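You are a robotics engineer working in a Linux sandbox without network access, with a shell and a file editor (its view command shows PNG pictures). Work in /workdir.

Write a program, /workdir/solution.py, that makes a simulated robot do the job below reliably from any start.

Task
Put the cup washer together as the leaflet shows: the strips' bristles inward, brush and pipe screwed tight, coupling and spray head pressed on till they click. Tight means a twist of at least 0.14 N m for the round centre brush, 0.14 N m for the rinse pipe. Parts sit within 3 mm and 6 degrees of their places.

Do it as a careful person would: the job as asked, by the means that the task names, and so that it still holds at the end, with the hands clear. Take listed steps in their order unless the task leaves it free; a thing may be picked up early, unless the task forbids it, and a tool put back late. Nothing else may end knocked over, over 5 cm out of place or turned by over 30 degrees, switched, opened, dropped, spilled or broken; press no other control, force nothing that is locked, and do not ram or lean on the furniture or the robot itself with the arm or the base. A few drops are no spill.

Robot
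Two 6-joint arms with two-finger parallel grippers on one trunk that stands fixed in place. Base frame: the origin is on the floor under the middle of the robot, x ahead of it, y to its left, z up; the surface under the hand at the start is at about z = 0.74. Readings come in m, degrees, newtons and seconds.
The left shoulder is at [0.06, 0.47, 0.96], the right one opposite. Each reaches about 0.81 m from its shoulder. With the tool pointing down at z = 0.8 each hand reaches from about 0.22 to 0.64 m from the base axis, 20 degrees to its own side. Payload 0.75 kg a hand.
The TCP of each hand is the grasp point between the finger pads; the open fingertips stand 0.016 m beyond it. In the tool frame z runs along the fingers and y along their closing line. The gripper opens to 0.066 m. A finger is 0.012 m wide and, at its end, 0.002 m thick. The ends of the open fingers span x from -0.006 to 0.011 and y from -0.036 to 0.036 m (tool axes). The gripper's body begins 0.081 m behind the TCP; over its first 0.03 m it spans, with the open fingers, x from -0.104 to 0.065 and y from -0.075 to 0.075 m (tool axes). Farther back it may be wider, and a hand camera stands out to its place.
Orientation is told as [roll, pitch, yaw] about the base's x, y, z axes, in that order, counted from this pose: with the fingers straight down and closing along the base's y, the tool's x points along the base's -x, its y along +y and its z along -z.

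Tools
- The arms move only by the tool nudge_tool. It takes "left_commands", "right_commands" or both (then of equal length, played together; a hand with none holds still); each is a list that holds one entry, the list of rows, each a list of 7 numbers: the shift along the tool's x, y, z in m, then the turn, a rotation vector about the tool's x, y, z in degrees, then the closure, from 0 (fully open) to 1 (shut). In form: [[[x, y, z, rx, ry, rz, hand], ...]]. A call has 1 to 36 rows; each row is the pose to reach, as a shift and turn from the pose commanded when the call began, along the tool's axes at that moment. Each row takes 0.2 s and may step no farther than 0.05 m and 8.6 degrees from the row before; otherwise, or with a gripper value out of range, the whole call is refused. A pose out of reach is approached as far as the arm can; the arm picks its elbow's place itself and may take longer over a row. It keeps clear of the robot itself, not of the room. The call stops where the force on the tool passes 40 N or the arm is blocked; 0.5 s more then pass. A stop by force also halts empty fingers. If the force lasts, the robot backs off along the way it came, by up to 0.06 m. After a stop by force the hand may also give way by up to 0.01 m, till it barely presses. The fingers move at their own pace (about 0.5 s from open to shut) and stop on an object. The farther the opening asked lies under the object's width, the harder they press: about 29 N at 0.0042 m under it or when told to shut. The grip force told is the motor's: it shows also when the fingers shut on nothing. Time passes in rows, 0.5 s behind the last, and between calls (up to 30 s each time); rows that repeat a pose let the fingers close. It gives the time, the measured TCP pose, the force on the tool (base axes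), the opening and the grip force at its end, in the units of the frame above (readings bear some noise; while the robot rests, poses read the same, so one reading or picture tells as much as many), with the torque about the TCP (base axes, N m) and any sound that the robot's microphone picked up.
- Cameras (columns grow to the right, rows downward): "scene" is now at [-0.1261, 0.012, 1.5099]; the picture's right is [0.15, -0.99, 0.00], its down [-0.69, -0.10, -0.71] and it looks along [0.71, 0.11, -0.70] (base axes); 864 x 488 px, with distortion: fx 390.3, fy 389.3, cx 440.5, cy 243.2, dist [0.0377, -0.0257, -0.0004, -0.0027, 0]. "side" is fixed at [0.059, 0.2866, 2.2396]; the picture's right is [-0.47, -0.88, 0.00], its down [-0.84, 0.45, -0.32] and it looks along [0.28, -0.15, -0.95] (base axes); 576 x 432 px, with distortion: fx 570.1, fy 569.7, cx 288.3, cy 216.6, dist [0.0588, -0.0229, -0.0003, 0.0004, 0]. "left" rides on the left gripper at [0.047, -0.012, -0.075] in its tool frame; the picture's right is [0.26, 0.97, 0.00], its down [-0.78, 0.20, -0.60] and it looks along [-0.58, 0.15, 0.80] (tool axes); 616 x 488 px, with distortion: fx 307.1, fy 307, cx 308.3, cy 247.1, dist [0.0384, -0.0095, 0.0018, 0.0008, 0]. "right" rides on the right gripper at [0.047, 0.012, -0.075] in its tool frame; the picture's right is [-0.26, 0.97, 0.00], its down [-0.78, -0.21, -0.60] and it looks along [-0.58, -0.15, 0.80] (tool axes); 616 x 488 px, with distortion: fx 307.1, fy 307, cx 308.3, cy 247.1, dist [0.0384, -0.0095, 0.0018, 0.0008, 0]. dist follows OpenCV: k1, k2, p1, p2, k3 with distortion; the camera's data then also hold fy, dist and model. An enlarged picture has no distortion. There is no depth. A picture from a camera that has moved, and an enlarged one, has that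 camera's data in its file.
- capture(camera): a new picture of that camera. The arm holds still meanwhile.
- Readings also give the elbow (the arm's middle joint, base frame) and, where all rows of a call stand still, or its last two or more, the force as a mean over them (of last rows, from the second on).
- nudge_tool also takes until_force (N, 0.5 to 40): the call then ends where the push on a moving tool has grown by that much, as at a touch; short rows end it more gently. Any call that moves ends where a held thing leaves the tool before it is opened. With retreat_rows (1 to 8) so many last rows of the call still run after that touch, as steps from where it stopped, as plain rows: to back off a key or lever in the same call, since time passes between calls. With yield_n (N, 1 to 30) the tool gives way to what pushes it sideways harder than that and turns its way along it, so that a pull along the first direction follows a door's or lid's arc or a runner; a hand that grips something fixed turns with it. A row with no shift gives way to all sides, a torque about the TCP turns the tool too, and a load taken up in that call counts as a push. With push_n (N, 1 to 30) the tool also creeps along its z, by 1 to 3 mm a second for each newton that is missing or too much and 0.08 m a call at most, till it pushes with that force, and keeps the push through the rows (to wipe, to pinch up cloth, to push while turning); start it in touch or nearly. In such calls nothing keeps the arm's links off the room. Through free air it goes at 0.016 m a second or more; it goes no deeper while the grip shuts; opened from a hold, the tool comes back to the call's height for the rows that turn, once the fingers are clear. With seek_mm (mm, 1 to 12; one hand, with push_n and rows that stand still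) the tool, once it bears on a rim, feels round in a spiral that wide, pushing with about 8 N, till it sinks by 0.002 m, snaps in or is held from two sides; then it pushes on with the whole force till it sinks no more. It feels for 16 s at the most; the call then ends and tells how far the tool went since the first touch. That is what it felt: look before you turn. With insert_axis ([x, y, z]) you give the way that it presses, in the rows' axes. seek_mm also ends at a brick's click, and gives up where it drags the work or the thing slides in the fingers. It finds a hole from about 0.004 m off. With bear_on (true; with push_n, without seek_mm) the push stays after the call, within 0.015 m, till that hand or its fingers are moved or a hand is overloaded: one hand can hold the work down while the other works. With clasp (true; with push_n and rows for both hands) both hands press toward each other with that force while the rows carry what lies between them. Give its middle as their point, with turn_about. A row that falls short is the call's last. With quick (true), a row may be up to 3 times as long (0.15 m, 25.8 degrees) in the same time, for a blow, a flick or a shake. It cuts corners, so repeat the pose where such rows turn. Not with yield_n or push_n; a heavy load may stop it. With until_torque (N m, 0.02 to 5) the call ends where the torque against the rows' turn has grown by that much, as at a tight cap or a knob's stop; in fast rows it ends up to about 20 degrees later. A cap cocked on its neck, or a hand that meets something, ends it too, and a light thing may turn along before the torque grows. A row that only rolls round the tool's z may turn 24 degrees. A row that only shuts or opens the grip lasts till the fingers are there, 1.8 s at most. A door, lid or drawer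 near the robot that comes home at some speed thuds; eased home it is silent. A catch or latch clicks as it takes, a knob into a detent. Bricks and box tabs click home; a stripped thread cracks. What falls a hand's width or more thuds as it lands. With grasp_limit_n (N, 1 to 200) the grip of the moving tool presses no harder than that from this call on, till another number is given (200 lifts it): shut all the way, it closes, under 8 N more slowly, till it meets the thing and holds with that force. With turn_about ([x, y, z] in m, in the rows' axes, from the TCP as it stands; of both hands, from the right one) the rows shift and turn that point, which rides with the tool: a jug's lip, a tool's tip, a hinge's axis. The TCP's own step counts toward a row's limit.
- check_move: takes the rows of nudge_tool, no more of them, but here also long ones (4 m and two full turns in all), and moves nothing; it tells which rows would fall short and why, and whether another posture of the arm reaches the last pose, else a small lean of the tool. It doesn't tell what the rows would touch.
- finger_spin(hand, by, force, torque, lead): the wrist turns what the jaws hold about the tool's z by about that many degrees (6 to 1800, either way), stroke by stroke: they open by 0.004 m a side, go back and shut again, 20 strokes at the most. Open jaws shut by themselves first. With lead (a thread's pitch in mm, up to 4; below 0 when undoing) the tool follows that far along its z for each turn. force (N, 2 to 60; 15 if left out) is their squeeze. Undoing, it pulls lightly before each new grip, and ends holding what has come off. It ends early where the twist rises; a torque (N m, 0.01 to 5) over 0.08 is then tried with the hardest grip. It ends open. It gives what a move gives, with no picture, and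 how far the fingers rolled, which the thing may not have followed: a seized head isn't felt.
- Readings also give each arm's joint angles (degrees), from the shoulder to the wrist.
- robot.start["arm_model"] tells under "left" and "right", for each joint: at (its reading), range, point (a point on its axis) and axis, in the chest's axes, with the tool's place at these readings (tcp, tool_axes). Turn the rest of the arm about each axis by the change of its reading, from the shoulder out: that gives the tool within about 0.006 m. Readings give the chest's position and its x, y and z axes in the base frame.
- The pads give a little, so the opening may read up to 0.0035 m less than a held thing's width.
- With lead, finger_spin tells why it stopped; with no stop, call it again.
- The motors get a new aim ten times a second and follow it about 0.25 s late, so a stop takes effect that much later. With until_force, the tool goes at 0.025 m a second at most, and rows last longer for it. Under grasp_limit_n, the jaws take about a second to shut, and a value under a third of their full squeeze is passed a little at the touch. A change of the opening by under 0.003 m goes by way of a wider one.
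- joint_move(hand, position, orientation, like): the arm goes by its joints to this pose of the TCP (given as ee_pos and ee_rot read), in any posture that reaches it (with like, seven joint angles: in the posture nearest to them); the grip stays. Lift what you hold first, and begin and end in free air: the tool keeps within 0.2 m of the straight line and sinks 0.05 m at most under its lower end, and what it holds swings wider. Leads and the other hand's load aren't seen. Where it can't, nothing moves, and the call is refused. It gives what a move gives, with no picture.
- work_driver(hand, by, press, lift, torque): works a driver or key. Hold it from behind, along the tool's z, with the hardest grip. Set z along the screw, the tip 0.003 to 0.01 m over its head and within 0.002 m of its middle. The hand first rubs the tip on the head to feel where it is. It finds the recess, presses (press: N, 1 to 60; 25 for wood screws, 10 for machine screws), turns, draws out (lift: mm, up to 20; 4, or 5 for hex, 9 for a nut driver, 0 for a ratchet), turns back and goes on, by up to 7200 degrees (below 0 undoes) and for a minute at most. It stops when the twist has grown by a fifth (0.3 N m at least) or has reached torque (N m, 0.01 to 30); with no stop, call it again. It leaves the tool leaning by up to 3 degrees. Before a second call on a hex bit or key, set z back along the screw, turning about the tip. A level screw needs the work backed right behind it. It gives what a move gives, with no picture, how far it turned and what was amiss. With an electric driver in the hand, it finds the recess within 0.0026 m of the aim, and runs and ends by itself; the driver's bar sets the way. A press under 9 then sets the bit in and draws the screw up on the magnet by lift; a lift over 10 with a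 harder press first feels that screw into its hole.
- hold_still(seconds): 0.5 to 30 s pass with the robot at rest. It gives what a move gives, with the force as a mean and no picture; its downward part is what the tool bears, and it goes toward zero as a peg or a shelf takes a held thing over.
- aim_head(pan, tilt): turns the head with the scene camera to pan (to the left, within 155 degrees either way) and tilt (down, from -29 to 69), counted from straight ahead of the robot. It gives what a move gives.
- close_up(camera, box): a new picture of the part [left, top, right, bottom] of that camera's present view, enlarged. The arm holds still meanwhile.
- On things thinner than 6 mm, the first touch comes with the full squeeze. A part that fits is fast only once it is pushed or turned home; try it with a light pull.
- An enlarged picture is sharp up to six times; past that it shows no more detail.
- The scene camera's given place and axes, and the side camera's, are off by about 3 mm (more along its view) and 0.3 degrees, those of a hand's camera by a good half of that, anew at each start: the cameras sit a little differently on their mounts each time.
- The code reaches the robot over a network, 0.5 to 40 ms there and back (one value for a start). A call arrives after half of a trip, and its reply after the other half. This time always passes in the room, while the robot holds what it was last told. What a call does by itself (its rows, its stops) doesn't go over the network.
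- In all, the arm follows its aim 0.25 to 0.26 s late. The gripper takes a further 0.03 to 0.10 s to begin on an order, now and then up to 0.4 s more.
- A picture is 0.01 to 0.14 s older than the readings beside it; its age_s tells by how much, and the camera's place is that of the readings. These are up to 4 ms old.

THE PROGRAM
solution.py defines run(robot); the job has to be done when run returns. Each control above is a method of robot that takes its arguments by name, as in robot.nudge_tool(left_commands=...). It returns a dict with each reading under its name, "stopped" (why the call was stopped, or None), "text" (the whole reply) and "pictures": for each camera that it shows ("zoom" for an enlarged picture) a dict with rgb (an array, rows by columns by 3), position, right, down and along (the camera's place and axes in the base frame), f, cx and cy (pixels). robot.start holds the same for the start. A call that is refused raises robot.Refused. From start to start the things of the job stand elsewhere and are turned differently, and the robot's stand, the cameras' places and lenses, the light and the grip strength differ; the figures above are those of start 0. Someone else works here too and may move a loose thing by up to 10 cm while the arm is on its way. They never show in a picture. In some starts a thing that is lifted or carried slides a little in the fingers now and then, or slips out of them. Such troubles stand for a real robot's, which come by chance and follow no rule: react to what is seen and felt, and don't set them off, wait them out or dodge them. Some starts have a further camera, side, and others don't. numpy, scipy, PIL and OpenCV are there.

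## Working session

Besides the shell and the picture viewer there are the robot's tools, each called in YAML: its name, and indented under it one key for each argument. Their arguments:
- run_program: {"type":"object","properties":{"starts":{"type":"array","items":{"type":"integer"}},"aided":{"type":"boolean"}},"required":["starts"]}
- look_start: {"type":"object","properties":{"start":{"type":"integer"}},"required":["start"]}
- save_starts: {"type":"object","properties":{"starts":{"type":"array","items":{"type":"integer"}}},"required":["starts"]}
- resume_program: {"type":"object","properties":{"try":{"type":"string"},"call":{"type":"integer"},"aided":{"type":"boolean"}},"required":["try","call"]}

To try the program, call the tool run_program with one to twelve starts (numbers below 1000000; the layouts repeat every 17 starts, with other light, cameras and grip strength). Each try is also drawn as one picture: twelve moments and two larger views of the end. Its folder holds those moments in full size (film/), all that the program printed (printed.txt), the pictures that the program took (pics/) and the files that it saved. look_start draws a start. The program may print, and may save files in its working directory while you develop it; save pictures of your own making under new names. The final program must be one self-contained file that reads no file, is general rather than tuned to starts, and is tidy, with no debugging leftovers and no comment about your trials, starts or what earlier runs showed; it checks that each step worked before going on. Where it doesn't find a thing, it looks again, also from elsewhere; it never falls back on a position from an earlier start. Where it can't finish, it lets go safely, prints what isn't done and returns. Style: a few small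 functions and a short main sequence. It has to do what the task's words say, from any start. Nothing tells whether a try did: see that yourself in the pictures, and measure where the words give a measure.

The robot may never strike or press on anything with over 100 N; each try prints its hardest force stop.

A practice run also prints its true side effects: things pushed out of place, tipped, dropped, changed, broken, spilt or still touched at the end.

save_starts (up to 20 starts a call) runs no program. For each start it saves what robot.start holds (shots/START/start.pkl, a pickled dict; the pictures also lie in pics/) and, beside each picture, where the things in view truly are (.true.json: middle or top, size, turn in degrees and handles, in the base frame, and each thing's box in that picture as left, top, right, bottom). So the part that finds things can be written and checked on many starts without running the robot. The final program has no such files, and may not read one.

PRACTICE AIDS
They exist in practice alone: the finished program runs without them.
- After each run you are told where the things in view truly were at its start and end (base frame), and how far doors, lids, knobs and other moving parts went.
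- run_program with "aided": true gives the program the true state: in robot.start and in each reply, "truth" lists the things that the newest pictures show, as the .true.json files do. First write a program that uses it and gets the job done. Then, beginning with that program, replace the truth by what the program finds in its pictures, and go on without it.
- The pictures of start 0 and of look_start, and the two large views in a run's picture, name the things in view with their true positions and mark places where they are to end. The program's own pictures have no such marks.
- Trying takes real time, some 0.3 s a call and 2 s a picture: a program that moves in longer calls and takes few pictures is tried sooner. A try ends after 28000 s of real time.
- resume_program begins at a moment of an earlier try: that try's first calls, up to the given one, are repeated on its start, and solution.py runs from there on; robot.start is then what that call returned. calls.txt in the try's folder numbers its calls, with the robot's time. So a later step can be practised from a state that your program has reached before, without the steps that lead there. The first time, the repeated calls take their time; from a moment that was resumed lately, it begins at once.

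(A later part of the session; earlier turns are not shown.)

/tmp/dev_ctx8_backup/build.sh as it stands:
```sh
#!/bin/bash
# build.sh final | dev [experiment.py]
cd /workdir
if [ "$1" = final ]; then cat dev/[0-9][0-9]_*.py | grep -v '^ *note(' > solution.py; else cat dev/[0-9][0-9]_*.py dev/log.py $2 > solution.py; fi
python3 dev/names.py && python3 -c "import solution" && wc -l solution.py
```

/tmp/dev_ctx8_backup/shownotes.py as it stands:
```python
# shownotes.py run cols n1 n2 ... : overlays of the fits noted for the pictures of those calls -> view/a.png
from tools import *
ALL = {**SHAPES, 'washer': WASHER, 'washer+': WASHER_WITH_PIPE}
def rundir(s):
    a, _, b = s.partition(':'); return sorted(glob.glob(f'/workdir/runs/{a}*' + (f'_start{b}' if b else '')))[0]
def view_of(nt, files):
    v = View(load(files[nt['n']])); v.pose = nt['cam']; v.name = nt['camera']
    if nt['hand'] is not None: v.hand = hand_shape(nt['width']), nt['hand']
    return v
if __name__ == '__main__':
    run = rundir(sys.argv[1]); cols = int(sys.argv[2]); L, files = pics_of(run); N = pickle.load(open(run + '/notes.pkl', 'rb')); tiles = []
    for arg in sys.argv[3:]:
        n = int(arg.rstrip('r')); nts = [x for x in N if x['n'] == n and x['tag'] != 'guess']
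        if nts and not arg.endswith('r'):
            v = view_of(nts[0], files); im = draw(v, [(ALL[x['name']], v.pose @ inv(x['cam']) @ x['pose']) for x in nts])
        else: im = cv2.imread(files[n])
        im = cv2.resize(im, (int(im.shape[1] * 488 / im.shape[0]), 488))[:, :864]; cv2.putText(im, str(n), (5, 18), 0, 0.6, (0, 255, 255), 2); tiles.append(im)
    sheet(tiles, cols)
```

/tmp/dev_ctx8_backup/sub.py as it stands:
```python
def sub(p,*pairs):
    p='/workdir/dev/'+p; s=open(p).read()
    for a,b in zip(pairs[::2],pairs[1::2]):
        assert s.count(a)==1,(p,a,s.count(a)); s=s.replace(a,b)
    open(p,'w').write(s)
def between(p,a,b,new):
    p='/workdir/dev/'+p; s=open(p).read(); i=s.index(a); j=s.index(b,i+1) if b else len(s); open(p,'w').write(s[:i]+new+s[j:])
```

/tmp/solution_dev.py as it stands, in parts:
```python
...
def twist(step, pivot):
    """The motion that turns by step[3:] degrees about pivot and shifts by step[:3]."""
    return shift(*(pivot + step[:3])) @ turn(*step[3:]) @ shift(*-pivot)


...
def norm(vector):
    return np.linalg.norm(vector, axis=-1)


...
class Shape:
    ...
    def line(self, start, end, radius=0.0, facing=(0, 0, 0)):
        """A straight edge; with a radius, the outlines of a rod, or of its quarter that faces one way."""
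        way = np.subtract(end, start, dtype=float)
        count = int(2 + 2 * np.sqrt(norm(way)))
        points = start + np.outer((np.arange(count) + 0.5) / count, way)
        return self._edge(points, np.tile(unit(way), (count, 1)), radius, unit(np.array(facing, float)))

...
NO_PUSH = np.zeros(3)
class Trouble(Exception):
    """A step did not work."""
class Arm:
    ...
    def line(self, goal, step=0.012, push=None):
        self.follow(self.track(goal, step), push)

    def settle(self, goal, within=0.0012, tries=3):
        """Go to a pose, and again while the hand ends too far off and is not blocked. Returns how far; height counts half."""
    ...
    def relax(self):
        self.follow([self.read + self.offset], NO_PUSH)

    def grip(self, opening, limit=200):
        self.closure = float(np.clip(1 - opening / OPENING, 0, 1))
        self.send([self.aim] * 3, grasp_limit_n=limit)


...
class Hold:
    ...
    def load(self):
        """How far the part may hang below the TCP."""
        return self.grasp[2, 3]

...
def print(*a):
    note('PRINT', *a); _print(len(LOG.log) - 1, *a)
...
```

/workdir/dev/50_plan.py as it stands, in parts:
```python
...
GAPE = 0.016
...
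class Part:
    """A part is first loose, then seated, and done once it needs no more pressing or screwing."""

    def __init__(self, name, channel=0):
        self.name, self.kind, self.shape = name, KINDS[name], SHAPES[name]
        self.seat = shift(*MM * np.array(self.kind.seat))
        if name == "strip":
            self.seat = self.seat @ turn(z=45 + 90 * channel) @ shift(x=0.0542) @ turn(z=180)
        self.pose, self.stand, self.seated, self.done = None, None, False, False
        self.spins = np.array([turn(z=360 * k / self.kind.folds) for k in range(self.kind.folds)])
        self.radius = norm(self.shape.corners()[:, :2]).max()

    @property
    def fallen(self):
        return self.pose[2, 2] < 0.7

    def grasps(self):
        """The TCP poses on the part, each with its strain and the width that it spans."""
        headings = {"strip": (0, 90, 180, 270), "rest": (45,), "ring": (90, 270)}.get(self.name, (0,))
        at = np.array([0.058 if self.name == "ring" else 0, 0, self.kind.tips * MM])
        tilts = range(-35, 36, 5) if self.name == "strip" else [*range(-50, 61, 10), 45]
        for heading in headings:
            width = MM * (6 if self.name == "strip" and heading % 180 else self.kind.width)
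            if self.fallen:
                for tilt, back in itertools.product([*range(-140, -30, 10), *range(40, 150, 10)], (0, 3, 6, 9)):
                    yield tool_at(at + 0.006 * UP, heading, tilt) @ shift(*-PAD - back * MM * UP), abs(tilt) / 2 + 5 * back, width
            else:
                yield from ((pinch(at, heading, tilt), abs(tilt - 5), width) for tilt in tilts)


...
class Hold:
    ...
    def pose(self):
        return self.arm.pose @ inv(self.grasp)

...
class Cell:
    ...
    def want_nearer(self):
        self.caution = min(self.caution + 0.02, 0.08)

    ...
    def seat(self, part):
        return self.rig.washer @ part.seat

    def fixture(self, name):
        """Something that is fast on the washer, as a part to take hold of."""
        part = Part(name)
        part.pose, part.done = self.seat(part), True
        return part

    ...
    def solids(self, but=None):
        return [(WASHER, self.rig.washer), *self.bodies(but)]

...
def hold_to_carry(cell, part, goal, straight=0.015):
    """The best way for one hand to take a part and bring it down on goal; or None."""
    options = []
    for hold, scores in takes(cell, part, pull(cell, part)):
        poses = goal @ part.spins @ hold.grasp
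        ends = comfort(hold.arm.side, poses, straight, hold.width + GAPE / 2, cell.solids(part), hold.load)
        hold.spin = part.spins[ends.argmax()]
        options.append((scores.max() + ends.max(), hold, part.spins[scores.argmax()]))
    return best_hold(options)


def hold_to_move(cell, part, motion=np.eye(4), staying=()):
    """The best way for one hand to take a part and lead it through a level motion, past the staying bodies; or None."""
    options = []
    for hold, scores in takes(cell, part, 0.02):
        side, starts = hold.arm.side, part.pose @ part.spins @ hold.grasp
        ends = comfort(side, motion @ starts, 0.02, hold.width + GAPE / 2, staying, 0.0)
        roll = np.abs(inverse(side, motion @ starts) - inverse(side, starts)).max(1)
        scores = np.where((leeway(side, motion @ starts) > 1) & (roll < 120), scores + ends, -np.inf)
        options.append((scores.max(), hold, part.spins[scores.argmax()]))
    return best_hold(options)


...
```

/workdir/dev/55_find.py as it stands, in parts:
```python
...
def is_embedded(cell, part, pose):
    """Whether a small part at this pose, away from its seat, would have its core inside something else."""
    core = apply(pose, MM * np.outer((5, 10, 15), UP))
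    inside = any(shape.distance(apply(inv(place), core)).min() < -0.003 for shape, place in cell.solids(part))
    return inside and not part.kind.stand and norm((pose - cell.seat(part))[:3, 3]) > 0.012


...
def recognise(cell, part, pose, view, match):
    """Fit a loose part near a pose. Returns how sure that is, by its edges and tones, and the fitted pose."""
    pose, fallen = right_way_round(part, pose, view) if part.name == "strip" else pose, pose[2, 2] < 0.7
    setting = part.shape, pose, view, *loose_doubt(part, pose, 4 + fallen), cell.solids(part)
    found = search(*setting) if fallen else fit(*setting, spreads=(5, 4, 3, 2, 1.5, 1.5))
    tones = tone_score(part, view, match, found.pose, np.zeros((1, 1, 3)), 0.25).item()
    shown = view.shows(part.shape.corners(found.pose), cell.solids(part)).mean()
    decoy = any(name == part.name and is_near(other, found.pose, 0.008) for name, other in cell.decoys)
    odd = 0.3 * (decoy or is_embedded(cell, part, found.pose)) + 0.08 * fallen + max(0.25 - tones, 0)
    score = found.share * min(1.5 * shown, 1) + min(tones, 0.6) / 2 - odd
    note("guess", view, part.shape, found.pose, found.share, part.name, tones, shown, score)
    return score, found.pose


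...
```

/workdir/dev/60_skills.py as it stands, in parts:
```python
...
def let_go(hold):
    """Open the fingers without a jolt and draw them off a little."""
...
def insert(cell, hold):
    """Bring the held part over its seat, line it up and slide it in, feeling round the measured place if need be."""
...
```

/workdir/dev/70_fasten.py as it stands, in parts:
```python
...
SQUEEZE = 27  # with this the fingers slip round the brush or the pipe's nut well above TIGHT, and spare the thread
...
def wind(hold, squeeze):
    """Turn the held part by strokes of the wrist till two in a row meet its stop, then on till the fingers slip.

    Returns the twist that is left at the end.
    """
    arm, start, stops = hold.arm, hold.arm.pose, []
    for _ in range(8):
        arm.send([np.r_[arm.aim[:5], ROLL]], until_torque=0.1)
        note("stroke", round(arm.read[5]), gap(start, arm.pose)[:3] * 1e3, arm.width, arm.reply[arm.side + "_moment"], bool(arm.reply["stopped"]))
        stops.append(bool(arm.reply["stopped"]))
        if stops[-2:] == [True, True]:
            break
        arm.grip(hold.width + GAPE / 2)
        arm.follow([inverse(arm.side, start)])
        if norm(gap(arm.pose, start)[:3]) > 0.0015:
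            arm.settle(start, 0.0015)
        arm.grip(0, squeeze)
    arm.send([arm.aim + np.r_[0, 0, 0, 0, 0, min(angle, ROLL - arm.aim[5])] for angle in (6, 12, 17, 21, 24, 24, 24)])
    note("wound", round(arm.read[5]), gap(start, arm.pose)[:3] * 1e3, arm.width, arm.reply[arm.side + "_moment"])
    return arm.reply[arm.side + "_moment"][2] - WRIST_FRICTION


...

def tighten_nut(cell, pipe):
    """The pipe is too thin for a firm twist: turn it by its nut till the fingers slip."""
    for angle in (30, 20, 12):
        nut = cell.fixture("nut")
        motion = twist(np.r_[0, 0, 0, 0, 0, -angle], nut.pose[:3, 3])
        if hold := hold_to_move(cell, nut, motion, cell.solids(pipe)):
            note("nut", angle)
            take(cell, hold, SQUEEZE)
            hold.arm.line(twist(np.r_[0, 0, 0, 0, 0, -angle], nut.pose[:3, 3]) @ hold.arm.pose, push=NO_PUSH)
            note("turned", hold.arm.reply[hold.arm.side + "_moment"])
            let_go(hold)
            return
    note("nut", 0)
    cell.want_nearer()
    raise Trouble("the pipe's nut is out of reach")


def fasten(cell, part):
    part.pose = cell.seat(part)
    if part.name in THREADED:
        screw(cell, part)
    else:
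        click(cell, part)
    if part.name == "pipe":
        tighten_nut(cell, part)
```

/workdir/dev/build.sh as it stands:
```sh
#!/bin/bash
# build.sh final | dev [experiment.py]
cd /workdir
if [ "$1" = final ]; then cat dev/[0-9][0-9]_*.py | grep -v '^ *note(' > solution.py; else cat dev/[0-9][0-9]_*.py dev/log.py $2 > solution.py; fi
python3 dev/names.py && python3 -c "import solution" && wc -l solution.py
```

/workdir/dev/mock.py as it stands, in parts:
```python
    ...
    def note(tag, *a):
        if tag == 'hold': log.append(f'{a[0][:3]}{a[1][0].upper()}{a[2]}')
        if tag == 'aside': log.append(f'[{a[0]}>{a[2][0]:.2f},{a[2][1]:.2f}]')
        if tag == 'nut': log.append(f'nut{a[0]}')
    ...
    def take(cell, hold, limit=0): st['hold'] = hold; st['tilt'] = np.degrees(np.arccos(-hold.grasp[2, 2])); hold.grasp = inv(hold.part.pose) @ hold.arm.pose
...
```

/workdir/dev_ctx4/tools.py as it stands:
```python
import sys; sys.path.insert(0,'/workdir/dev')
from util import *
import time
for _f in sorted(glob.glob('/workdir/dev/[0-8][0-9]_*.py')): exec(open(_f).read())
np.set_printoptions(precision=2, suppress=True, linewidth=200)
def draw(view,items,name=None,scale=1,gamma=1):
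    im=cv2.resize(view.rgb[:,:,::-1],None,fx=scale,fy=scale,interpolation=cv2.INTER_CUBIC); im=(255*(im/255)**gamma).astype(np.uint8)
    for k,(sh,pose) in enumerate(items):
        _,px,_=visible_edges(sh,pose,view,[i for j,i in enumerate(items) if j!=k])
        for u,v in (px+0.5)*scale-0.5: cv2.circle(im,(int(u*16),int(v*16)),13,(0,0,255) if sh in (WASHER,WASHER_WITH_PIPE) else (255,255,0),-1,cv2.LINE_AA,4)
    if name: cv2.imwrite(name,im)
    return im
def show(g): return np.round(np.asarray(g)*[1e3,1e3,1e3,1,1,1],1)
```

```bash
cd /workdir; cat > /tmp/e1.py <<'EOF'
import sys
sys.path.insert(0,'dev')
from sub import *
sub('50_plan.py', '''    @property
    def firm(self):''', '''    @property
    def release(self):
        """The opening at which the fingers are clear of the part, and of the ring's lip."""
        return self.width + (GAPE if self.part.name == "ring" else GAPE / 2)

    @property
    def firm(self):''',
'straight, hold.width + GAPE / 2, cell.solids(part), hold.load)', 'straight, hold.release, cell.solids(part), hold.load)',
'0.02, hold.width + GAPE / 2, staying, 0.0)', '0.02, hold.release, staying, 0.0)')
sub('60_skills.py', '    arm.grip(hold.width + GAPE / 2)\n', '    arm.grip(hold.release)\n')
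sub('70_fasten.py', '        arm.grip(hold.width + GAPE / 2)\n', '        arm.grip(hold.release)\n')
between('70_fasten.py', 'def tighten_nut', 'def fasten', '''def clockwise(part, angle):
    return twist(np.r_[0, 0, 0, 0, 0, -angle], part.pose[:3, 3])


def wring(hold, angle):
    """Turn the hand twice round the held part's axis, with the fingers slipping once it is tight."""
    arm, start = hold.arm, hold.arm.pose
    arm.line(clockwise(hold.part, angle) @ start, push=NO_PUSH)
    arm.relax()
    arm.grip(hold.release)
    arm.settle(start, 0.0015)
    arm.grip(0, SQUEEZE)
    arm.line(clockwise(hold.part, angle) @ start, push=NO_PUSH)


def tighten_nut(cell, pipe):
    """The pipe is too thin for a firm twist, so it is tightened by its nut."""
    for angle in (30, 20, 12):
        nut = cell.fixture("nut")
        if hold := hold_to_move(cell, nut, clockwise(nut, angle), cell.solids(pipe)):
            note("nut", angle)
            take(cell, hold, SQUEEZE)
            wring(hold, angle)
            let_go(hold)
            return
    cell.want_nearer()
    raise Trouble("the pipe's nut is out of reach")


''')
sub('55_find.py', '''    odd = 0.3 * (decoy or is_embedded(cell, part, found.pose)) + 0.08 * fallen + max(0.25 - tones, 0)
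''', '''    like_nipple = part.name == "coupling" and norm((found.pose - cell.seat(part))[:2, 3]) < 0.025
    odd = 0.3 * (decoy or is_embedded(cell, part, found.pose)) + 0.15 * like_nipple + 0.08 * fallen + max(0.25 - tones, 0)
''')
EOF
python3 /tmp/e1.py; cat dev/mock.py | head -80; cat dev/t_redetect.py; cat dev/names.py
```

```text
# planning test on the true layouts: motions and vision are replaced
from tools import *
import tools
def room_for(n, cell, things):
    x, y = GRID[..., 0], GRID[..., 1]; front = 0.35 if n == 10 else 0.23
    bare = ((x > front) & (x < front + 0.52) & (y < 0.55) & (y > -0.36)).astype(np.uint8)
    S = [p.pose for p in cell.parts if p.name == 'strip']; mid = np.mean([p[:3, 3] for p in S], 0); b, p = [q.pose[:3, 3] for q in cell.parts if q.name in ('brush', 'pipe')]
    for shape, pose in [(Shape().box((-32, -103, 0), (32, 103, 34)), shift(*mid[:2], TABLE) @ turn(z=bearing(S[0][:3, 0])) @ shift(x=0.003)), (Shape().box((-82, -35, 0), (88, 35, 16)), shift(*(b + p)[:2] / 2, TABLE) @ turn(z=bearing(b - p)))] + [q.stand for q in cell.parts if q.stand]:
        bare[shape.distance(apply(inv(pose), GRID + MM * UP)) < 0] = 0
    return PITCH * cv2.distanceTransform(bare, cv2.DIST_L2, 5)
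HID = {5: ('cage', 0.66, 0.19)}
def play(n, seed=0):
    rng = np.random.default_rng(seed); things = layout(n); cell = Cell(Stub(n)); cell.rig.place_washer(twasher(things)); log = []
    for name in MARKS:
        for part, pose in zip([p for p in cell.parts if p.name == name], tposes(things, name)): place_found(cell, part, pose)
    cell.room = room_for(n, cell, things); st = {'x': 0}
    def note(tag, *a):
        if tag == 'hold': log.append(f'{a[0][:3]}{a[1][0].upper()}{a[2]}')
        if tag == 'aside': log.append(f'[{a[0]}>{a[2][0]:.2f},{a[2][1]:.2f}]')
        if tag == 'nut': log.append(f'nut{a[0]}')
    def pick(cell, hold): hold.part.pose = None
    def set_down(cell, hold, pose): hold.part.pose = pose
    def take(cell, hold, limit=0): st['hold'] = hold; st['tilt'] = np.degrees(np.arccos(-hold.grasp[2, 2])); hold.grasp = inv(hold.part.pose) @ hold.arm.pose
    def drag(arm, motion, lift):
        h = st['hold']; g = gap(h.part.pose, motion @ h.part.pose); st['tow'] = h.part.pose[:3, 3]; h.grasp = inv(motion @ h.part.pose) @ arm.pose
        log.append(f'<{h.part.name}{arm.side[0].upper()}{st['tilt']:.0f} {norm(g[:3]) * 100:.0f}cm {g[5]:.0f}d>')
    def find_washer(cell):
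        if 'tow' in st: cell.rig.place_washer(twist(rng.normal(size=6) * (0.003, 0.003, 0, 0, 0, 3), st.pop('tow')) @ cell.rig.washer)
    no = lambda *a, **k: None
    def screw(cell, part): hold_upright(cell, part)
    for arm in cell.arms.values(): arm.line = arm.reset = no
    vars(tools).update(note=note, pick=pick, set_down=set_down, take=take, drag=drag, find_washer=find_washer, screw=screw, let_go=no, park=no, park_both=no, insert=no, press_home=lambda h: True, inspect=lambda *a: True)
    t0 = time.time()
    for part in cell.parts:
        if part.pose is None and part.name != 'strip': log.append(f'({part.name} unknown)'); part.seated = part.done = True; continue
        try: mount(cell, part)
        except Trouble as e: log.append(f'FAIL({e})'); part.seated = part.done = True
    W = cell.rig.washer; pot = apply(W, (-0.066, 0, 0))
    print(n, f'{time.time() - t0:.0f}s pot {pot[0]:.2f},{pot[1]:.2f} yaw {bearing(W[:3, 0]):.0f}:', ' '.join(log), flush=True)
if __name__ == '__main__':
    for n in sys.argv[1:]: play(int(n))
# t_redetect.py RUN:START call name : re-run detect(fallen) for one part on the survey pictures from that call on
from shownotes import *
import tools
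from state import state
def redetect(spec, n0, name, count=2):
    run = rundir(spec); L, files = pics_of(run); N = pickle.load(open(run + '/notes.pkl', 'rb'))
    ns = sorted({x['n'] for x in N if x['tag'] == 'guess' and x['n'] >= n0})[:count]; start = int(run.split('start')[-1])
    cell = state(spec, ns[1]); cell.rig.state = L[ns[0]][2]['rig']
    views = [(v, likeness(v)) for v in (view_of([x for x in N if x['n'] == n][0], files) for n in ns)]
    G = []; tools.note = lambda tag, *a: G.append(a); part = [p for p in cell.parts if p.name == name][0]; part.pose = part.stand = None; part.seated = False
    things = {t['name']: t for l in L[ns[0]:ns[-1] + 1] for t in l[2].get('truth') or []}
    print([(t['centre'], t.get('size')) for k, t in things.items() if TRUE[name] in k])
    t0 = time.time(); pose = detect(cell, part, views, True, 0.3); print(ns, f'{time.time() - t0:.0f}s'); G.sort(key=lambda g: -g[-1]); tiles = []
    for g in G[:6]:
        print('  ', (g[2][:3, 3] * 1e3).round(), g[2][:3, 2].round(2), 'share %.2f tone %.2f score %.2f' % (g[3], g[5], g[-1]))
        im = draw(g[0], [(g[1], g[2])], scale=3); c = (3 * g[0].project(part.shape.corners(g[2]).mean(0))).astype(int); tiles.append(np.pad(im, ((200, 200), (200, 200), (0, 0)))[c[1] + 60:c[1] + 340, c[0] + 60:c[0] + 340])
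    sheet(tiles, 6)
if __name__ == '__main__': redetect(sys.argv[1], int(sys.argv[2]), sys.argv[3], *map(int, sys.argv[4:]))
import symtable, builtins, sys, re
src = open('/workdir/solution.py').read(); top = symtable.symtable(src, 's', 'exec')
known = {s.get_name() for s in top.get_symbols() if s.is_assigned() or s.is_imported() or s.is_namespace()} | set(dir(builtins))
def walk(t):
    yield t
    for c in t.get_children(): yield from walk(c)
for t in walk(top): known |= {s.get_name() for s in t.get_symbols() if s.is_declared_global() and s.is_assigned()}
used = set()
for t in walk(top):
    for s in t.get_symbols():
        if s.is_global() and s.is_referenced():
            used.add(s.get_name())
            if s.get_name() not in known: print('UNDEFINED', s.get_name(), 'in', t.get_name())
if len(sys.argv) > 1: print('unused:', sorted(known - used - set(dir(builtins))))
```

```bash
cd /workdir; cat dev/20_fit.py
```

```text
# ---------------------------------------------------------------- shapes, and fitting them to pictures

class Shape:
    """Edges and solids of a thing in its own frame. The builders take millimetres."""

    def __init__(self):
        self.samples = np.zeros((0, 10))
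        self.tubes, self.hulls, self.clouds = [], [], []

    def _edge(self, points, tangents, radius, facing):
        for r in sorted({radius, -radius}):
            rows = np.c_[points * MM, tangents, 0 * points + facing, np.full(len(points), r * MM)]
            self.samples = np.vstack([self.samples, rows])
        return self

    def circle(self, r, z, at=(0, 0), cut=0.0, rounded=False):
        """A level rim with a chamfer or a rounding: cut is above zero for an upper rim, below zero for a lower one."""
        rim = ring_of(24 + 6 * round(r / 4))
        along, facing = np.cross(UP, rim), unit(rim + np.sign(cut) * UP)
        if rounded:
            return self._edge((r - abs(cut)) * rim + (*at, z - cut), along, abs(cut), facing)
        self._edge(r * rim + (*at, z - cut), along, 0, facing * (cut > 0))
        return self._edge((r - abs(cut)) * rim + (*at, z), along, 0, facing * (cut < 0)) if cut else self

    def line(self, start, end, radius=0.0, facing=(0, 0, 0)):
        """A straight edge; with a radius, the outlines of a rod, or of its quarter that faces one way."""
        way = np.subtract(end, start, dtype=float)
        count = int(2 + 2 * np.sqrt(norm(way)))
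        points = start + np.outer((np.arange(count) + 0.5) / count, way)
        return self._edge(points, np.tile(unit(way), (count, 1)), radius, unit(np.array(facing, float)))

    def tube(self, r, low, high, at=(0, 0), bore=0.0):
        self.tubes.append(np.array([*at, r, bore, low, high]) * MM)
        self.clouds.append(np.vstack([r * ring_of(24) + (*at, z) for z in (low, high)]) * MM)
        return self

    def drum(self, r, low, high, at=(0, 0), bore=0.0, top=0.0, foot=0.0, rounded=False):
        """A tube with its outlines and rims; top and foot are the cuts of its rims."""
        self.tube(r - top / 3, low + foot / 3, high - top / 3, at, bore)
        self.line((*at, low + foot + 0.5), (*at, high - top - 0.5), r)
        self.circle(r, low, at, -foot).circle(r, high, at, top, rounded)
        return self.circle(bore, high, at) if bore else self

    def hull(self, corners):
        self.clouds.append(np.array(corners) * MM)
        self.hulls.append(np.unique(ConvexHull(self.clouds[-1]).equations.round(6), axis=0))
        return self

    def box(self, low, high, place=np.eye(4), edges=False):
        corners = apply(place, list(itertools.product(*zip(low, high))))
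        for a, b in itertools.combinations(range(8 * edges), 2):
            if a ^ b in (1, 2, 4):
                self.line(corners[a], corners[b])
        return self.hull(corners)

    def corners(self, pose=np.eye(4)):
        return apply(pose, np.vstack(self.clouds))

    def outline(self, eye):
        """Points and tangents of all edges as they would be seen from eye, and which of them exist from there."""
        points, tangents, facing, radius = np.split(self.samples, (3, 6, 9), axis=1)
        across = unit(np.cross(tangents, eye - points))
        toward = np.cross(across, tangents)
        sine = radius / np.maximum(np.abs(((eye - points) * toward).sum(1, keepdims=True)), 2 * np.abs(radius) + 1e-6)
        bulge = radius * (across * np.sqrt(1 - sine ** 2) + toward * sine)
        shown = np.where(radius == 0, unit(eye - points), unit(bulge) - 0.68 * facing)
        return points + bulge, tangents, (shown * facing).sum(1) >= 0

    def hides(self, points, eye):
        """Which points lie behind the solids, seen from eye."""
        way, far = unit(eye - points) + 1e-9, norm(eye - points)
        depth = np.zeros(len(points))
        for x, y, r, bore, low, high in self.tubes:
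            ends = np.sort((np.array([low, high]) - points[:, 2:]) / way[:, 2:], 1).clip(0, far[:, None])
            offset, flat = points[:, :2] - (x, y), (way[:, :2] ** 2).sum(1)
            middle = -(offset * way[:, :2]).sum(1) / flat
            for radius, sign in ((r - 0.2 * MM, 1), (bore and bore + 0.2 * MM, -1)):
                half = np.sqrt(np.maximum(middle ** 2 - ((offset ** 2).sum(1) - radius ** 2) / flat, 0))
                depth += sign * (np.minimum(ends[:, 1], middle + half) - np.maximum(ends[:, 0], middle - half)).clip(0)
        for planes in self.hulls:
            slope = way @ planes[:, :3].T
            cross = -(points @ planes[:, :3].T + planes[:, 3] + 0.1 * MM) / slope
            leave = np.minimum(np.where(slope > 0, cross, np.inf).min(1), far)
            depth += (leave - np.where(slope < 0, cross, 0).max(1).clip(0)).clip(0)
        return depth > 1.2 * MM

    def distance(self, points):
        """About how far the points are from the solids; below zero inside."""
        nearest = np.full(points.shape[:-1], np.inf)
        for x, y, r, bore, low, high in self.tubes:
            radial = norm(points[..., :2] - (x, y))
            sideways = np.maximum(radial - r, bore - radial if bore else -1)
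            nearest = np.minimum(nearest, np.maximum(sideways, np.maximum(low - points[..., 2], points[..., 2] - high)))
        for planes in self.hulls:
            nearest = np.minimum(nearest, (points @ planes[:, :3].T + planes[:, 3]).max(-1))
        return nearest


def ring_of(count):
    angles = np.linspace(0, 2 * np.pi, count, endpoint=False)
    return np.c_[np.cos(angles), np.sin(angles), 0 * angles]


class View:
    """An enlarged picture, its camera's pose (x right, y down, z along) and the (shape, pose) pairs in the way."""

    def __init__(self, picture):
        self.f, self.centre = picture["f"], np.array([picture["cx"], picture["cy"]])
        self.rgb = np.ascontiguousarray(picture["rgb"], np.uint8)
        self.size = np.array(self.rgb.shape[1::-1])
        self.pose = shift(*picture["position"])
        self.pose[:3, :3] = Rotation.from_matrix(np.c_[picture["right"], picture["down"], picture["along"]]).as_matrix()
        self.name, self.given, self.doubt, self.hand, self._blurred, self._slants = None, self.pose, None, None, {}, {}

    def project(self, points):
        local = apply(inv(self.pose), points)
        return self.f * local[..., :2] / np.maximum(local[..., 2:], 1e-3) + self.centre

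    def slopes(self, points):
        """How the pixels of the points change as these move."""
        local = apply(inv(self.pose), points)[:, :, None]
        return (self.pose[:3, :2].T - local[:, :2] / local[:, 2:] * self.pose[:3, 2]) * self.f / local[:, 2:]

    def on_plane(self, pixels, z):
        flat = (np.asarray(pixels, float) - self.centre) / self.f
        rays, eye = flat @ self.pose[:3, :2].T + self.pose[:3, 2], self.pose[:3, 3]
        return eye + rays * (z - eye[2]) / np.minimum(rays[..., 2:], -1e-3)

    def frames(self, pixels, margin=5):
        return ((pixels > margin) & (pixels < self.size - 1 - margin)).all(-1)

    def shows(self, points, bodies=()):
        """Which points are in the picture and hidden neither by the bodies nor by the camera's own hand."""
        seen = self.frames(self.project(points))
        for shape, pose in (*bodies, *([(self.hand[0], self.pose @ self.hand[1])] if self.hand else [])):
            seen[seen] = ~shape.hides(apply(inv(pose), points[seen]), apply(inv(pose), self.pose[:3, 3]))
        return seen

    def silhouette(self, shape, pose, shrink=1):
        mask = np.zeros(self.size[::-1] // shrink, np.uint8)
        for cloud in shape.clouds:
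            pixels = np.clip(self.project(apply(pose, cloud)) / shrink, -9999, 9999)
            cv2.fillConvexPoly(mask, cv2.convexHull(pixels.round().astype(np.int32)), 1)
        return mask

    def blurred(self, blur):
        if blur not in self._blurred:
            self._blurred[blur] = cv2.GaussianBlur(self.rgb.astype(np.float32), (0, 0), blur)
        return self._blurred[blur]

    def agreement(self, pixels, normals, blur=1.0):
        """Near 1 where a clear edge with that normal lies, about 0 on plain or patterned ground."""
        if blur not in self._slants:
            dy, dx = np.gradient(np.sqrt(self.blurred(1.0) + 15), axis=(0, 1))
            slant = np.dstack([(dx * dx - dy * dy).sum(-1), 2 * (dx * dy).sum(-1)])
            slant = slant / ((dx * dx + dy * dy).sum(-1, keepdims=True) + 0.02)
            self._slants[blur] = cv2.GaussianBlur(slant, (0, 0), blur - 0.5)
        x, y = np.moveaxis(normals, -1, 0)
        return (sample(self._slants[blur], pixels) * np.stack([x * x - y * y, 2 * x * y], -1)).sum(-1) * self.frames(pixels)

    def contrast(self, pixels, normals, blur):
        """How sharply the colour changes across the normals, between 0 and 1."""
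        reach = normals * max(blur, 0.8)
        a, b = sample(self.blurred(blur), pixels + reach), sample(self.blurred(blur), pixels - reach)
        step = norm(a - b) / np.sqrt(norm(a + b) + 60)
        return step / (step + 1.0)


def sample(image, pixels):
    """The image's values at a table of pixels."""
    return cv2.remap(image, pixels.astype(np.float32), None, cv2.INTER_LINEAR, borderMode=cv2.BORDER_REPLICATE)


def visible_edges(shape, pose, view, others=()):
    """Places, pixels and picture normals of the shape's edges that the view shows."""
    points, tangents, keep = shape.outline(apply(inv(pose), view.pose[:3, 3]))
    points, tangents = apply(pose, points), tangents @ pose[:3, :3].T
    keep[keep] = view.shows(points[keep], ((shape, pose), *others))
    pixels = view.project(points[keep])
    along = unit(view.project(points[keep] + tangents[keep] * 1e-4) - pixels)
    return points[keep], pixels, along[:, ::-1] * (1, -1)


def edge_offsets(view, pixels, normals, spread):
    """How far along its normal each edge is found in the picture, and with what weight."""
    blur = float(np.clip(round(spread / 3), 0.7, 2))
    steps = np.arange(-2.5 * spread - 1.5, 2.5 * spread + 1.6, blur * 0.7)
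    rows = pixels[:, None] + steps[:, None] * normals[:, None]
    side = normals[:, None, ::-1] * (1.5, -1.5) * blur
    power = sum(view.contrast(rows + k * side, normals[:, None], blur) for k in (-1, 0, 1)) / 3
    before, here, after = power[:, :-2], power[:, 1:-1], power[:, 2:]
    peaks = steps[1:-1] + (steps[1] - steps[0]) * (after - before) / (2 * np.maximum(2 * here - before - after, 1e-6))
    weight = ((here > before) & (here >= after)) * here ** 3 * np.exp(-0.5 * (peaks / spread) ** 2)
    total = weight.sum(1)
    return (weight * peaks).sum(1) / (total + 1e-9), total / (total + 0.015)


def doubt_of(sigmas, axes=np.eye(3)):
    """The covariance of a step that is uncertain by so many millimetres along and degrees about the axes."""
    basis = np.kron(np.eye(2), axes)
    return basis * np.maximum(np.multiply(sigmas, [MM] * 3 + [1] * 3), 1e-6) ** 2 @ basis.T


def repivot(doubt, offset):
    """The covariance of a step, told about a pivot that lies elsewhere by offset."""
    change = np.eye(6)
    change[:3, 3:] = np.radians(np.cross(np.eye(3), offset)).T
    return change @ doubt @ change.T


@dataclass
class Fit:
    pose: np.ndarray
    share: float  # of the visible edges that were found
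    doubt: np.ndarray


def fit(shape, pose, view, doubt, pivot, others=(), prior=None, spreads=(8, 6, 4, 3, 2, 1.5, 1.5)):
    """Move the shape till its edges lie on those in the view; doubt tells how far, about pivot, it may be from prior."""
    prior = pose if prior is None else prior
    state, stiffness = gap(prior, pose, pivot), np.linalg.inv(doubt)
    for spread in spreads:
        points, pixels, normals = visible_edges(shape, pose, view, others)
        if len(points) == 0:
            return Fit(prior, 0.0, doubt)
        offsets, found = edge_offsets(view, pixels, normals, spread)
        slope = np.einsum("ni,nij->nj", normals, view.slopes(points))
        jacobian = np.c_[slope, np.radians(np.cross(points - pivot - state[:3], slope))]
        weight = found / (1 + (offsets / spread) ** 2) / (spread ** 2 * (1 + len(points) / 60))
        matrix = stiffness + jacobian.T @ (jacobian * weight[:, None])
        state = state + np.linalg.solve(matrix, jacobian.T @ (offsets * weight) - stiffness @ state)
        pose = twist(state, pivot) @ prior
    matches = 0.4 * found * (np.abs(offsets) < spread) + 0.6 * view.agreement(pixels[None], normals[None])[0]
    return Fit(pose, matches.sum() / max(len(points), 30), np.linalg.inv(matrix))


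def likely_steps(view, points, normals, doubt, pivot):
    """A few distinct steps about pivot, drawn by their doubt and then improved, at which some edges match well."""
    turning = np.radians(np.cross(np.eye(3), (points - pivot)[:, None])).swapaxes(1, 2)
    motions = np.concatenate([np.tile(np.eye(3), (len(points), 1, 1)), turning], 2)
    slopes = np.einsum("ni,nij->nj", normals, view.slopes(points) @ motions)
    stiffness, rng = np.linalg.inv(doubt), np.random.default_rng(0)

    def draw(count, covariance):
        return rng.normal(size=(count, 6)) @ np.linalg.cholesky(covariance).T

    def score(steps):
        pixels = view.project(points + np.tensordot(steps, motions, (1, 2)))
        return view.agreement(pixels, normals, 2.0).mean(1) - 0.003 * (steps @ stiffness * steps).sum(1)

    steps = draw(6000, 2 * doubt)
    for keep, pixels in ((150, 6), (60, 5), (30, 3), (30, 2)):
        near = np.linalg.inv(4 * stiffness + slopes.T @ slopes / len(points) / pixels ** 2)
        trials = steps[np.argsort(-score(steps))[:keep], None] + np.vstack([np.zeros(6), draw(24, near)])
        steps = trials[range(keep), score(trials.reshape(-1, 6)).reshape(keep, -1).argmax(1)]
    chosen = []
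    for step in steps[np.argsort(-score(steps))]:
        if all(np.abs(slopes @ (step - other)).mean() > 4 for other in chosen):
            chosen.append(step)
    return chosen[:3]


def search(shape, prior, view, doubt, pivot, others=()):
    """Fit a shape from its prior pose and, unless that finds most edges, from other likely poses too."""
    fits, (points, _, normals) = [fit(shape, prior, view, doubt, pivot, others)], visible_edges(shape, prior, view, others)
    if fits[0].share < 0.7 and len(points) > 10:
        pick = np.linspace(0, len(points), min(len(points), 120), endpoint=False).astype(int)
        for step in likely_steps(view, points[pick], normals[pick], doubt, pivot):
            fits.append(fit(shape, twist(step, pivot) @ prior, view, doubt, pivot, others, prior, (5, 4, 3, 2, 1.5, 1.5)))
    return max(fits, key=lambda result: result.share)
```

```bash
cd /workdir; export OMP_NUM_THREADS=1 OPENBLAS_NUM_THREADS=1; dev/build.sh dev; ls; ls -d runs/* 2>/dev/null | tail -3; cat dev/tools.py | head -30; (cd dev; python3 mock.py 0 1 2 3 4 5 6 7 8 > /tmp/m1.txt 2>&1 &  python3 mock.py 9 10 11 12 13 14 15 16 > /tmp/m2.txt 2>&1; wait); cat /tmp/m1.txt /tmp/m2.txt
```

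```text
2068 solution.py
__pycache__
dev
dev_ctx4
pics
runs
shots
solution.py
start0
view
runs/026_start200
runs/026_start202
runs/026_start203
import sys; sys.path.insert(0,'/workdir/dev')
from util import *
import time
def note(*a): pass
for _f in sorted(glob.glob('/workdir/dev/[0-9][0-9]_*.py')): exec(compile(open(_f).read(), _f, 'exec'))
np.set_printoptions(precision=2, suppress=True, linewidth=200)
def draw(view,items,name=None,scale=1,gamma=1):
    im=cv2.resize(view.rgb[:,:,::-1],None,fx=scale,fy=scale,interpolation=cv2.INTER_CUBIC); im=(255*(im/255)**gamma).astype(np.uint8)
    for k,(sh,pose) in enumerate(items):
        _,px,_=visible_edges(sh,pose,view,[i for j,i in enumerate(items) if j!=k])
        for u,v in (px+0.5)*scale-0.5: cv2.circle(im,(int(u*16),int(v*16)),13,(0,0,255) if sh in (WASHER,WASHER_WITH_PIPE) else (255,255,0),-1,cv2.LINE_AA,4)
    if name: cv2.imwrite(name,im)
    return im
def show(g): return np.round(np.asarray(g)*[1e3,1e3,1e3,1,1,1],1)
from layouts import layout
TRUE = {'cage': 'tablet cage', 'sieve': 'sieve', 'coupling': 'coupling', 'brush': 'centre brush', 'strip': 'brush strip', 'ring': 'pot ring', 'pipe': 'rinse pipe', 'sleeve': 'valve sleeve', 'rest': 'cup rest', 'head': 'spray head'}
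def tposes(things, name):
    ts = [t for t in things if TRUE[name] in t['name'] and 'holder' not in t['name']]
    return [shift(*t['centre'][:2], t['foot_top_z'][0]) @ turn(z=t['yaw'] - 90 * (name == 'strip')) @ shift(x=-0.009 * (name == 'strip')) for t in ts]
def twasher(things):
    W = [t for t in things if 'cup washer' in t['name']][0]; return shift(*W['centre'][:2], TABLE) @ turn(z=W['yaw'])
def undist(p):
    K = np.array([[p['f'], 0, p['cx']], [0, p.get('fy', p['f']), p['cy']], [0, 0, 1]]); K2 = K.copy(); K2[1, 1] = p['f']
    return dict(p, rgb=cv2.undistort(p['rgb'], K, np.array(p['dist']), None, K2)) if p.get('dist') is not None else p
class Stub:
    def __init__(self, n): self.start = pickle.load(open(f'/workdir/shots/{n}/start.pkl', 'rb'))
def pics_of(run):
    L=pickle.load(open(run+'/log.pkl','rb')); files=sorted(glob.glob(run+'/pics/*_zoom.png'), key=lambda f: int(f.split('/')[-1].split('_')[0])); calls=[n for n,l in enumerate(L) if l[0]=='close_up']
    off=len(files)-len(calls)
    return L,dict(zip(calls,files[off:]))
Traceback (most recent call last):
  File "/workdir/dev/mock.py", line 41, in <module>
    for n in sys.argv[1:]: play(int(n))
                           ~~~~^^^^^^^^
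  File "/workdir/dev/mock.py", line 36, in play
    try: mount(cell, part)
         ~~~~~^^^^^^^^^^^^
  File "/workdir/dev/90_main.py", line 66, in mount
    fasten(cell, part)
    ~~~~~~^^^^^^^^^^^^
  File "/workdir/dev/70_fasten.py", line 129, in fasten
    tighten_nut(cell, part)
    ~~~~~~~~~~~^^^^^^^^^^^^
  File "/workdir/dev/70_fasten.py", line 115, in tighten_nut
    wring(hold, angle)
    ~~~~~^^^^^^^^^^^^^
  File "/workdir/dev/70_fasten.py", line 101, in wring
    arm.relax()
    ~~~~~~~~~^^
  File "/workdir/dev/40_arm.py", line 96, in relax
    self.follow([self.read + self.offset], NO_PUSH)
    ~~~~~~~~~~~^^^^^^^^^^^^^^^^^^^^^^^^^^^^^^^^^^^^
  File "/workdir/dev/40_arm.py", line 68, in follow
    self.send(aims + [aims[-1]] * 2 + [rest])
    ~~~~~~~~~^^^^^^^^^^^^^^^^^^^^^^^^^^^^^^^^
  File "/workdir/dev/40_arm.py", line 47, in send
    self.update(self.robot.nudge_tool(**{self.side + "_commands": commands}, **options))
                ^^^^^^^^^^^^^^^^^^^^^
AttributeError: 'Stub' object has no attribute 'nudge_tool'
Traceback (most recent call last):
  File "/workdir/dev/mock.py", line 41, in <module>
    for n in sys.argv[1:]: play(int(n))
                           ~~~~^^^^^^^^
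  File "/workdir/dev/mock.py", line 36, in play
    try: mount(cell, part)
         ~~~~~^^^^^^^^^^^^
  File "/workdir/dev/90_main.py", line 66, in mount
    fasten(cell, part)
    ~~~~~~^^^^^^^^^^^^
  File "/workdir/dev/70_fasten.py", line 129, in fasten
    tighten_nut(cell, part)
    ~~~~~~~~~~~^^^^^^^^^^^^
  File "/workdir/dev/70_fasten.py", line 115, in tighten_nut
    wring(hold, angle)
    ~~~~~^^^^^^^^^^^^^
  File "/workdir/dev/70_fasten.py", line 101, in wring
    arm.relax()
    ~~~~~~~~~^^
  File "/workdir/dev/40_arm.py", line 96, in relax
    self.follow([self.read + self.offset], NO_PUSH)
    ~~~~~~~~~~~^^^^^^^^^^^^^^^^^^^^^^^^^^^^^^^^^^^^
  File "/workdir/dev/40_arm.py", line 68, in follow
    self.send(aims + [aims[-1]] * 2 + [rest])
    ~~~~~~~~~^^^^^^^^^^^^^^^^^^^^^^^^^^^^^^^^
  File "/workdir/dev/40_arm.py", line 47, in send
    self.update(self.robot.nudge_tool(**{self.side + "_commands": commands}, **options))
                ^^^^^^^^^^^^^^^^^^^^^
AttributeError: 'Stub' object has no attribute 'nudge_tool'
```

```bash
cd /workdir; export OMP_NUM_THREADS=1 OPENBLAS_NUM_THREADS=1; sed -i 's/arm.line = arm.reset = no/arm.line = arm.reset = arm.relax = arm.grip = arm.settle = no/' dev/mock.py; (cd dev; python3 mock.py 0 1 2 3 4 5 6 7 8 > /tmp/m1.txt 2>&1 &  python3 mock.py 9 10 11 12 13 14 15 16 > /tmp/m2.txt 2>&1; wait); cat /tmp/m1.txt /tmp/m2.txt; grep -n "Trouble" runs/026_start197/printed.txt | head -20
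```

```text
0 16s pot 0.48,0.10 yaw -175: cagL20 sieL30 couL0 <socketL20 2cm -1d> <bossL10 10cm -1d> bruR50 <bossL10 4cm -5d> <socketL10 6cm 0d> strL15 strL20 strL5 strL5 rinL0 <socketL30 6cm 7d> pipR20 nut20 sleR30 resR20 heaL20
1 10s pot 0.38,0.06 yaw -104: cagR40 sieR0 couR20 <socketR10 10cm -20d> bruR30 <bossR10 2cm -1d> strL15 strL30 strL25 strL35 rinL0 pipR0 nut30 sleR40 resR10 heaR10
2 49s pot 0.46,-0.05 yaw 129: [head>0.29,-0.14] [cage>0.28,0.16] [coupling>0.34,0.28] <bossL20 12cm 28d> cagL20 sieR30 couL0 <bossL10 6cm 13d> bruR20 [ring>0.34,0.40] <bossL10 10cm -14d> <socketL10 6cm -4d> <bossL10 10cm -8d> <bossL10 2cm 1d> strL5 strL20 strL5 strL20 rinL0 <bossL10 4cm 0d> <bossL10 10cm 11d> pipR20 nut30 sleR30 resR45 heaR20
3 15s pot 0.43,0.10 yaw -116: cagR10 sieR10 <socketR20 8cm -13d> couR30 <socketR20 8cm -16d> bruR45 strL20 strL5 strL20 strL5 rinL0 pipR0 nut30 sleL30 resR10 heaR0
4 8s pot 0.41,0.08 yaw -104: cagR10 sieR20 couR10 <socketR20 10cm -15d> bruR40 strL5 strL10 strL5 strL20 rinL0 pipR0 nut30 sleR40 resR10 heaR30
5 18s pot 0.43,0.10 yaw -94: cagL40 sieR0 [coupling>0.28,-0.05] [head>0.28,0.03] <socketR20 8cm -6d> couR0 bruR40 <bossR10 2cm -3d> strL15 strL20 strL15 strL10 rinL0 pipR10 nut20 sleR40 resR10 heaR10
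6 15s pot 0.40,0.08 yaw -96: cagR20 sieR10 [coupling>0.30,0.02] couR20 [sleeve>0.28,-0.30] [head>0.35,-0.32] <socketR20 12cm 3d> <socketR10 12cm 13d> bruR10 <bossR10 12cm 4d> strL5 strL5 strL15 strL20 rinL0 pipR0 nut20 sleR30 resR10 heaR0
7 19s pot 0.48,0.11 yaw -175: cagR40 sieL0 couR0 <socketL20 6cm 5d> <socketL10 8cm 9d> bruR50 [ring>0.44,0.34] <bossL10 4cm -2d> <socketL10 6cm -0d> strL5 strL10 strL20 strL30 rinL0 <socketL30 4cm 5d> pipR20 nut20 sleR30 resR30 heaR30
8 14s pot 0.38,0.12 yaw -82: cagL30 [coupling>0.27,-0.15] [rest>0.39,-0.20] <socketL10 12cm 3d> sieL20 couR10 bruR45 strL10 strL5 strL5 strL5 rinL0 pipR0 nut12 sleR30 resR10 heaR10
9 15s pot 0.41,0.08 yaw -78: [rest>0.30,-0.20] <socketR20 4cm 7d> <socketR20 4cm -0d> cagL30 sieR10 [coupling>0.28,-0.02] couR10 bruR40 strL5 strL5 strL10 strL20 rinL0 pipR0 nut20 sleR30 resR10 heaR10
10 46s pot 0.46,0.05 yaw -88: [cage>0.39,0.03] cagL20 [sieve>0.39,0.03] sieL0 couL20 <bossL20 10cm 1d> <couplingR20 12cm 29d> <bossL30 4cm 7d> <socketL20 10cm 16d> <socketR30 6cm 12d> <couplingR30 10cm 19d> <socketR20 10cm 6d> <socketR20 2cm -5d> bruR45 <bossR10 2cm -2d> [ring>0.46,0.44] <socketR20 4cm -7d> <bossR30 12cm 8d> strL5 strL5 strL10 strL10 rinL0 <bossR30 10cm -7d> <bossR20 6cm 0d> pipR20 nut12 sleR45 resR10 heaR10
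11 25s pot 0.48,0.14 yaw -161: cagR60 sieL0 couL0 <bossL10 8cm 6d> <bossL10 8cm -20d> <bossL10 8cm 19d> <bossL10 2cm -5d> <socketL10 2cm 4d> bruR50 <bossL10 4cm 3d> <socketL10 4cm -5d> <socketL10 4cm 1d> strL15 strL20 strL10 strL15 rinL0 <socketL30 4cm 7d> pipR20 nut30 sleR30 resR30 heaR30
12 21s pot 0.48,0.11 yaw -170: cagL40 sieR30 couL10 [sleeve>0.28,0.22] <socketL20 12cm 15d> <bossL10 4cm -0d> bruR50 [sleeve>0.36,0.32] <bossL10 4cm -5d> <socketL10 4cm 6d> <bossL10 2cm -4d> <socketL10 2cm 2d> strL15 strL20 strL15 strL30 rinL0 <socketL30 4cm 3d> pipR20 nut30 sleL30 resR20 heaR20
13 24s pot 0.40,-0.11 yaw 109: [cage>0.27,-0.14] <bossL30 12cm 23d> [cage>0.28,0.03] cagL30 [sieve>0.28,0.03] sieL10 couR40 bruR20 <socketL30 6cm 9d> <socketL10 8cm 17d> strL5 strL20 strL15 strL5 rinL0 <socketL30 8cm 11d> <bossL0 12cm -3d> <bossL10 8cm 9d> pipR10 nut30 sleR30 resR10 heaR10
14 16s pot 0.42,0.09 yaw -113: cagR20 sieR0 [sleeve>0.46,-0.30] <bossR20 8cm -17d> couR30 bruR45 <socketR20 6cm -10d> strL20 strL10 strL10 strL20 rinL0 pipR0 nut30 sleR30 resR10 heaR0
15 18s pot 0.36,0.04 yaw -49: [cage>0.29,-0.15] [sieve>0.32,-0.23] [coupling>0.27,-0.05] <socketR30 10cm -22d> cagR10 sieR10 <bossR30 8cm -17d> <socketR10 4cm -9d> couR20 bruR30 strL15 strL20 strL20 strL25 rinL0 <socketR30 2cm 1d> pipR10 nut30 sleR40 resR10 heaR10
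16 17s pot 0.35,0.15 yaw -88: cagL10 sieL10 <nippleL30 6cm -15d> couL30 <socketL20 4cm -7d> <socketL20 4cm 5d> <bossR10 4cm 9d> <bossR20 2cm -1d> <socketL20 6cm 7d> bruL45 strL5 strL5 strL5 strL5 rinL0 pipR0 nut30 sleR30 resR10 heaR10
1:73 Trouble: the sieve is not where it was seen
2:148 Trouble: stopped in row 11 (left hand): the held thing left the tool; the commanded pose is now the measured one
3:179 Trouble: the coupling is not where it was seen
4:210 Trouble: the coupling is not where it was seen
5:244 Trouble: the coupling is not where it was seen
6:275 Trouble: the coupling is not where it was seen
7:306 Trouble: the coupling is not where it was seen
```

```bash
cd /workdir/dev; export OMP_NUM_THREADS=1 OPENBLAS_NUM_THREADS=1; (python3 t_redetect.py 026:197 148 coupling > /tmp/r1.txt 2>&1 & python3 t_redetect.py 026:197 210 coupling > /tmp/r2.txt 2>&1; wait); cat /tmp/r1.txt /tmp/r2.txt; cd ..; grep -l "coupling does not" runs/02*/printed.txt; python3 - <<'EOF'
import pickle,glob,numpy as np
for f in sorted(glob.glob('/workdir/runs/02[3-6]*/notes.pkl')):
    try: N=pickle.load(open(f,'rb'))
    except Exception as e: print(f,e); continue
    print(f, len(N), end='; ')
EOF
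```

```text
[([0.45, 0.132, 0.754], [0.028, 0.028, 0.056])]
[157, 158] 8s
   [428. 129. 740.] [-0. -0.  1.] share 0.50 tone 0.81 score 0.80
   [426. 129. 740.] [-0. -0.  1.] share 0.50 tone 0.82 score 0.80
   [413. 128. 759.] [ 0.98  0.03 -0.22] share 0.52 tone 0.93 score 0.74
   [413. 129. 759.] [ 0.98 -0.   -0.22] share 0.48 tone 0.93 score 0.70
   [494.  43. 774.] [-0.01  0.01  1.  ] share 0.49 tone 0.59 score 0.63
   [494.  44. 774.] [-0.01  0.    1.  ] share 0.47 tone 0.61 score 0.62
[([0.45, 0.132, 0.754], [0.028, 0.028, 0.056])]
[220, 221] 8s
   [425. 129. 740.] [-0. -0.  1.] share 0.51 tone 0.75 score 0.81
   [425. 129. 740.] [-0. -0.  1.] share 0.50 tone 0.78 score 0.80
   [413. 129. 759.] [ 0.98 -0.   -0.21] share 0.50 tone 0.92 score 0.72
   [413. 128. 759.] [ 0.98 -0.07 -0.2 ] share 0.50 tone 0.93 score 0.72
   [493.  43. 774.] [-0.02  0.    1.  ] share 0.49 tone 0.64 score 0.64
   [ 456. -428.  740.] [-0. -0.  1.] share 0.35 tone 0.52 score 0.61
/workdir/runs/023_start153/notes.pkl 325; /workdir/runs/023_start154/notes.pkl 2459; /workdir/runs/023_start156/notes.pkl 1331; /workdir/runs/023_start157/notes.pkl 1332; /workdir/runs/023_start158/notes.pkl 641; /workdir/runs/023_start159/notes.pkl 315; /workdir/runs/023_start160/notes.pkl 790; /workdir/runs/023_start161/notes.pkl 271; /workdir/runs/023_start162/notes.pkl 516; /workdir/runs/023_start165/notes.pkl 165; /workdir/runs/023_start167/notes.pkl 642; /workdir/runs/023_start169/notes.pkl 637; /workdir/runs/024_start170/notes.pkl 492; /workdir/runs/024_start172/notes.pkl 489; /workdir/runs/024_start176/notes.pkl 480; /workdir/runs/024_start177/notes.pkl 649; /workdir/runs/024_start178/notes.pkl 558; /workdir/runs/024_start180/notes.pkl 855; /workdir/runs/024_start181/notes.pkl 480; /workdir/runs/024_start182/notes.pkl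 490; /workdir/runs/024_start183/notes.pkl 571; /workdir/runs/024_start184/notes.pkl 534; /workdir/runs/024_start185/notes.pkl 487; /workdir/runs/024_start186/notes.pkl 515; /workdir/runs/026_start171/notes.pkl 482; /workdir/runs/026_start173/notes.pkl 465; /workdir/runs/026_start174/notes.pkl 554; /workdir/runs/026_start175/notes.pkl 553; /workdir/runs/026_start179/notes.pkl 472; /workdir/runs/026_start189/notes.pkl 504; /workdir/runs/026_start194/notes.pkl 518; /workdir/runs/026_start197/notes.pkl 2055; /workdir/runs/026_start199/notes.pkl 541; /workdir/runs/026_start200/notes.pkl 507; /workdir/runs/026_start202/notes.pkl 496; /workdir/runs/026_start203/notes.pkl 766; 
```

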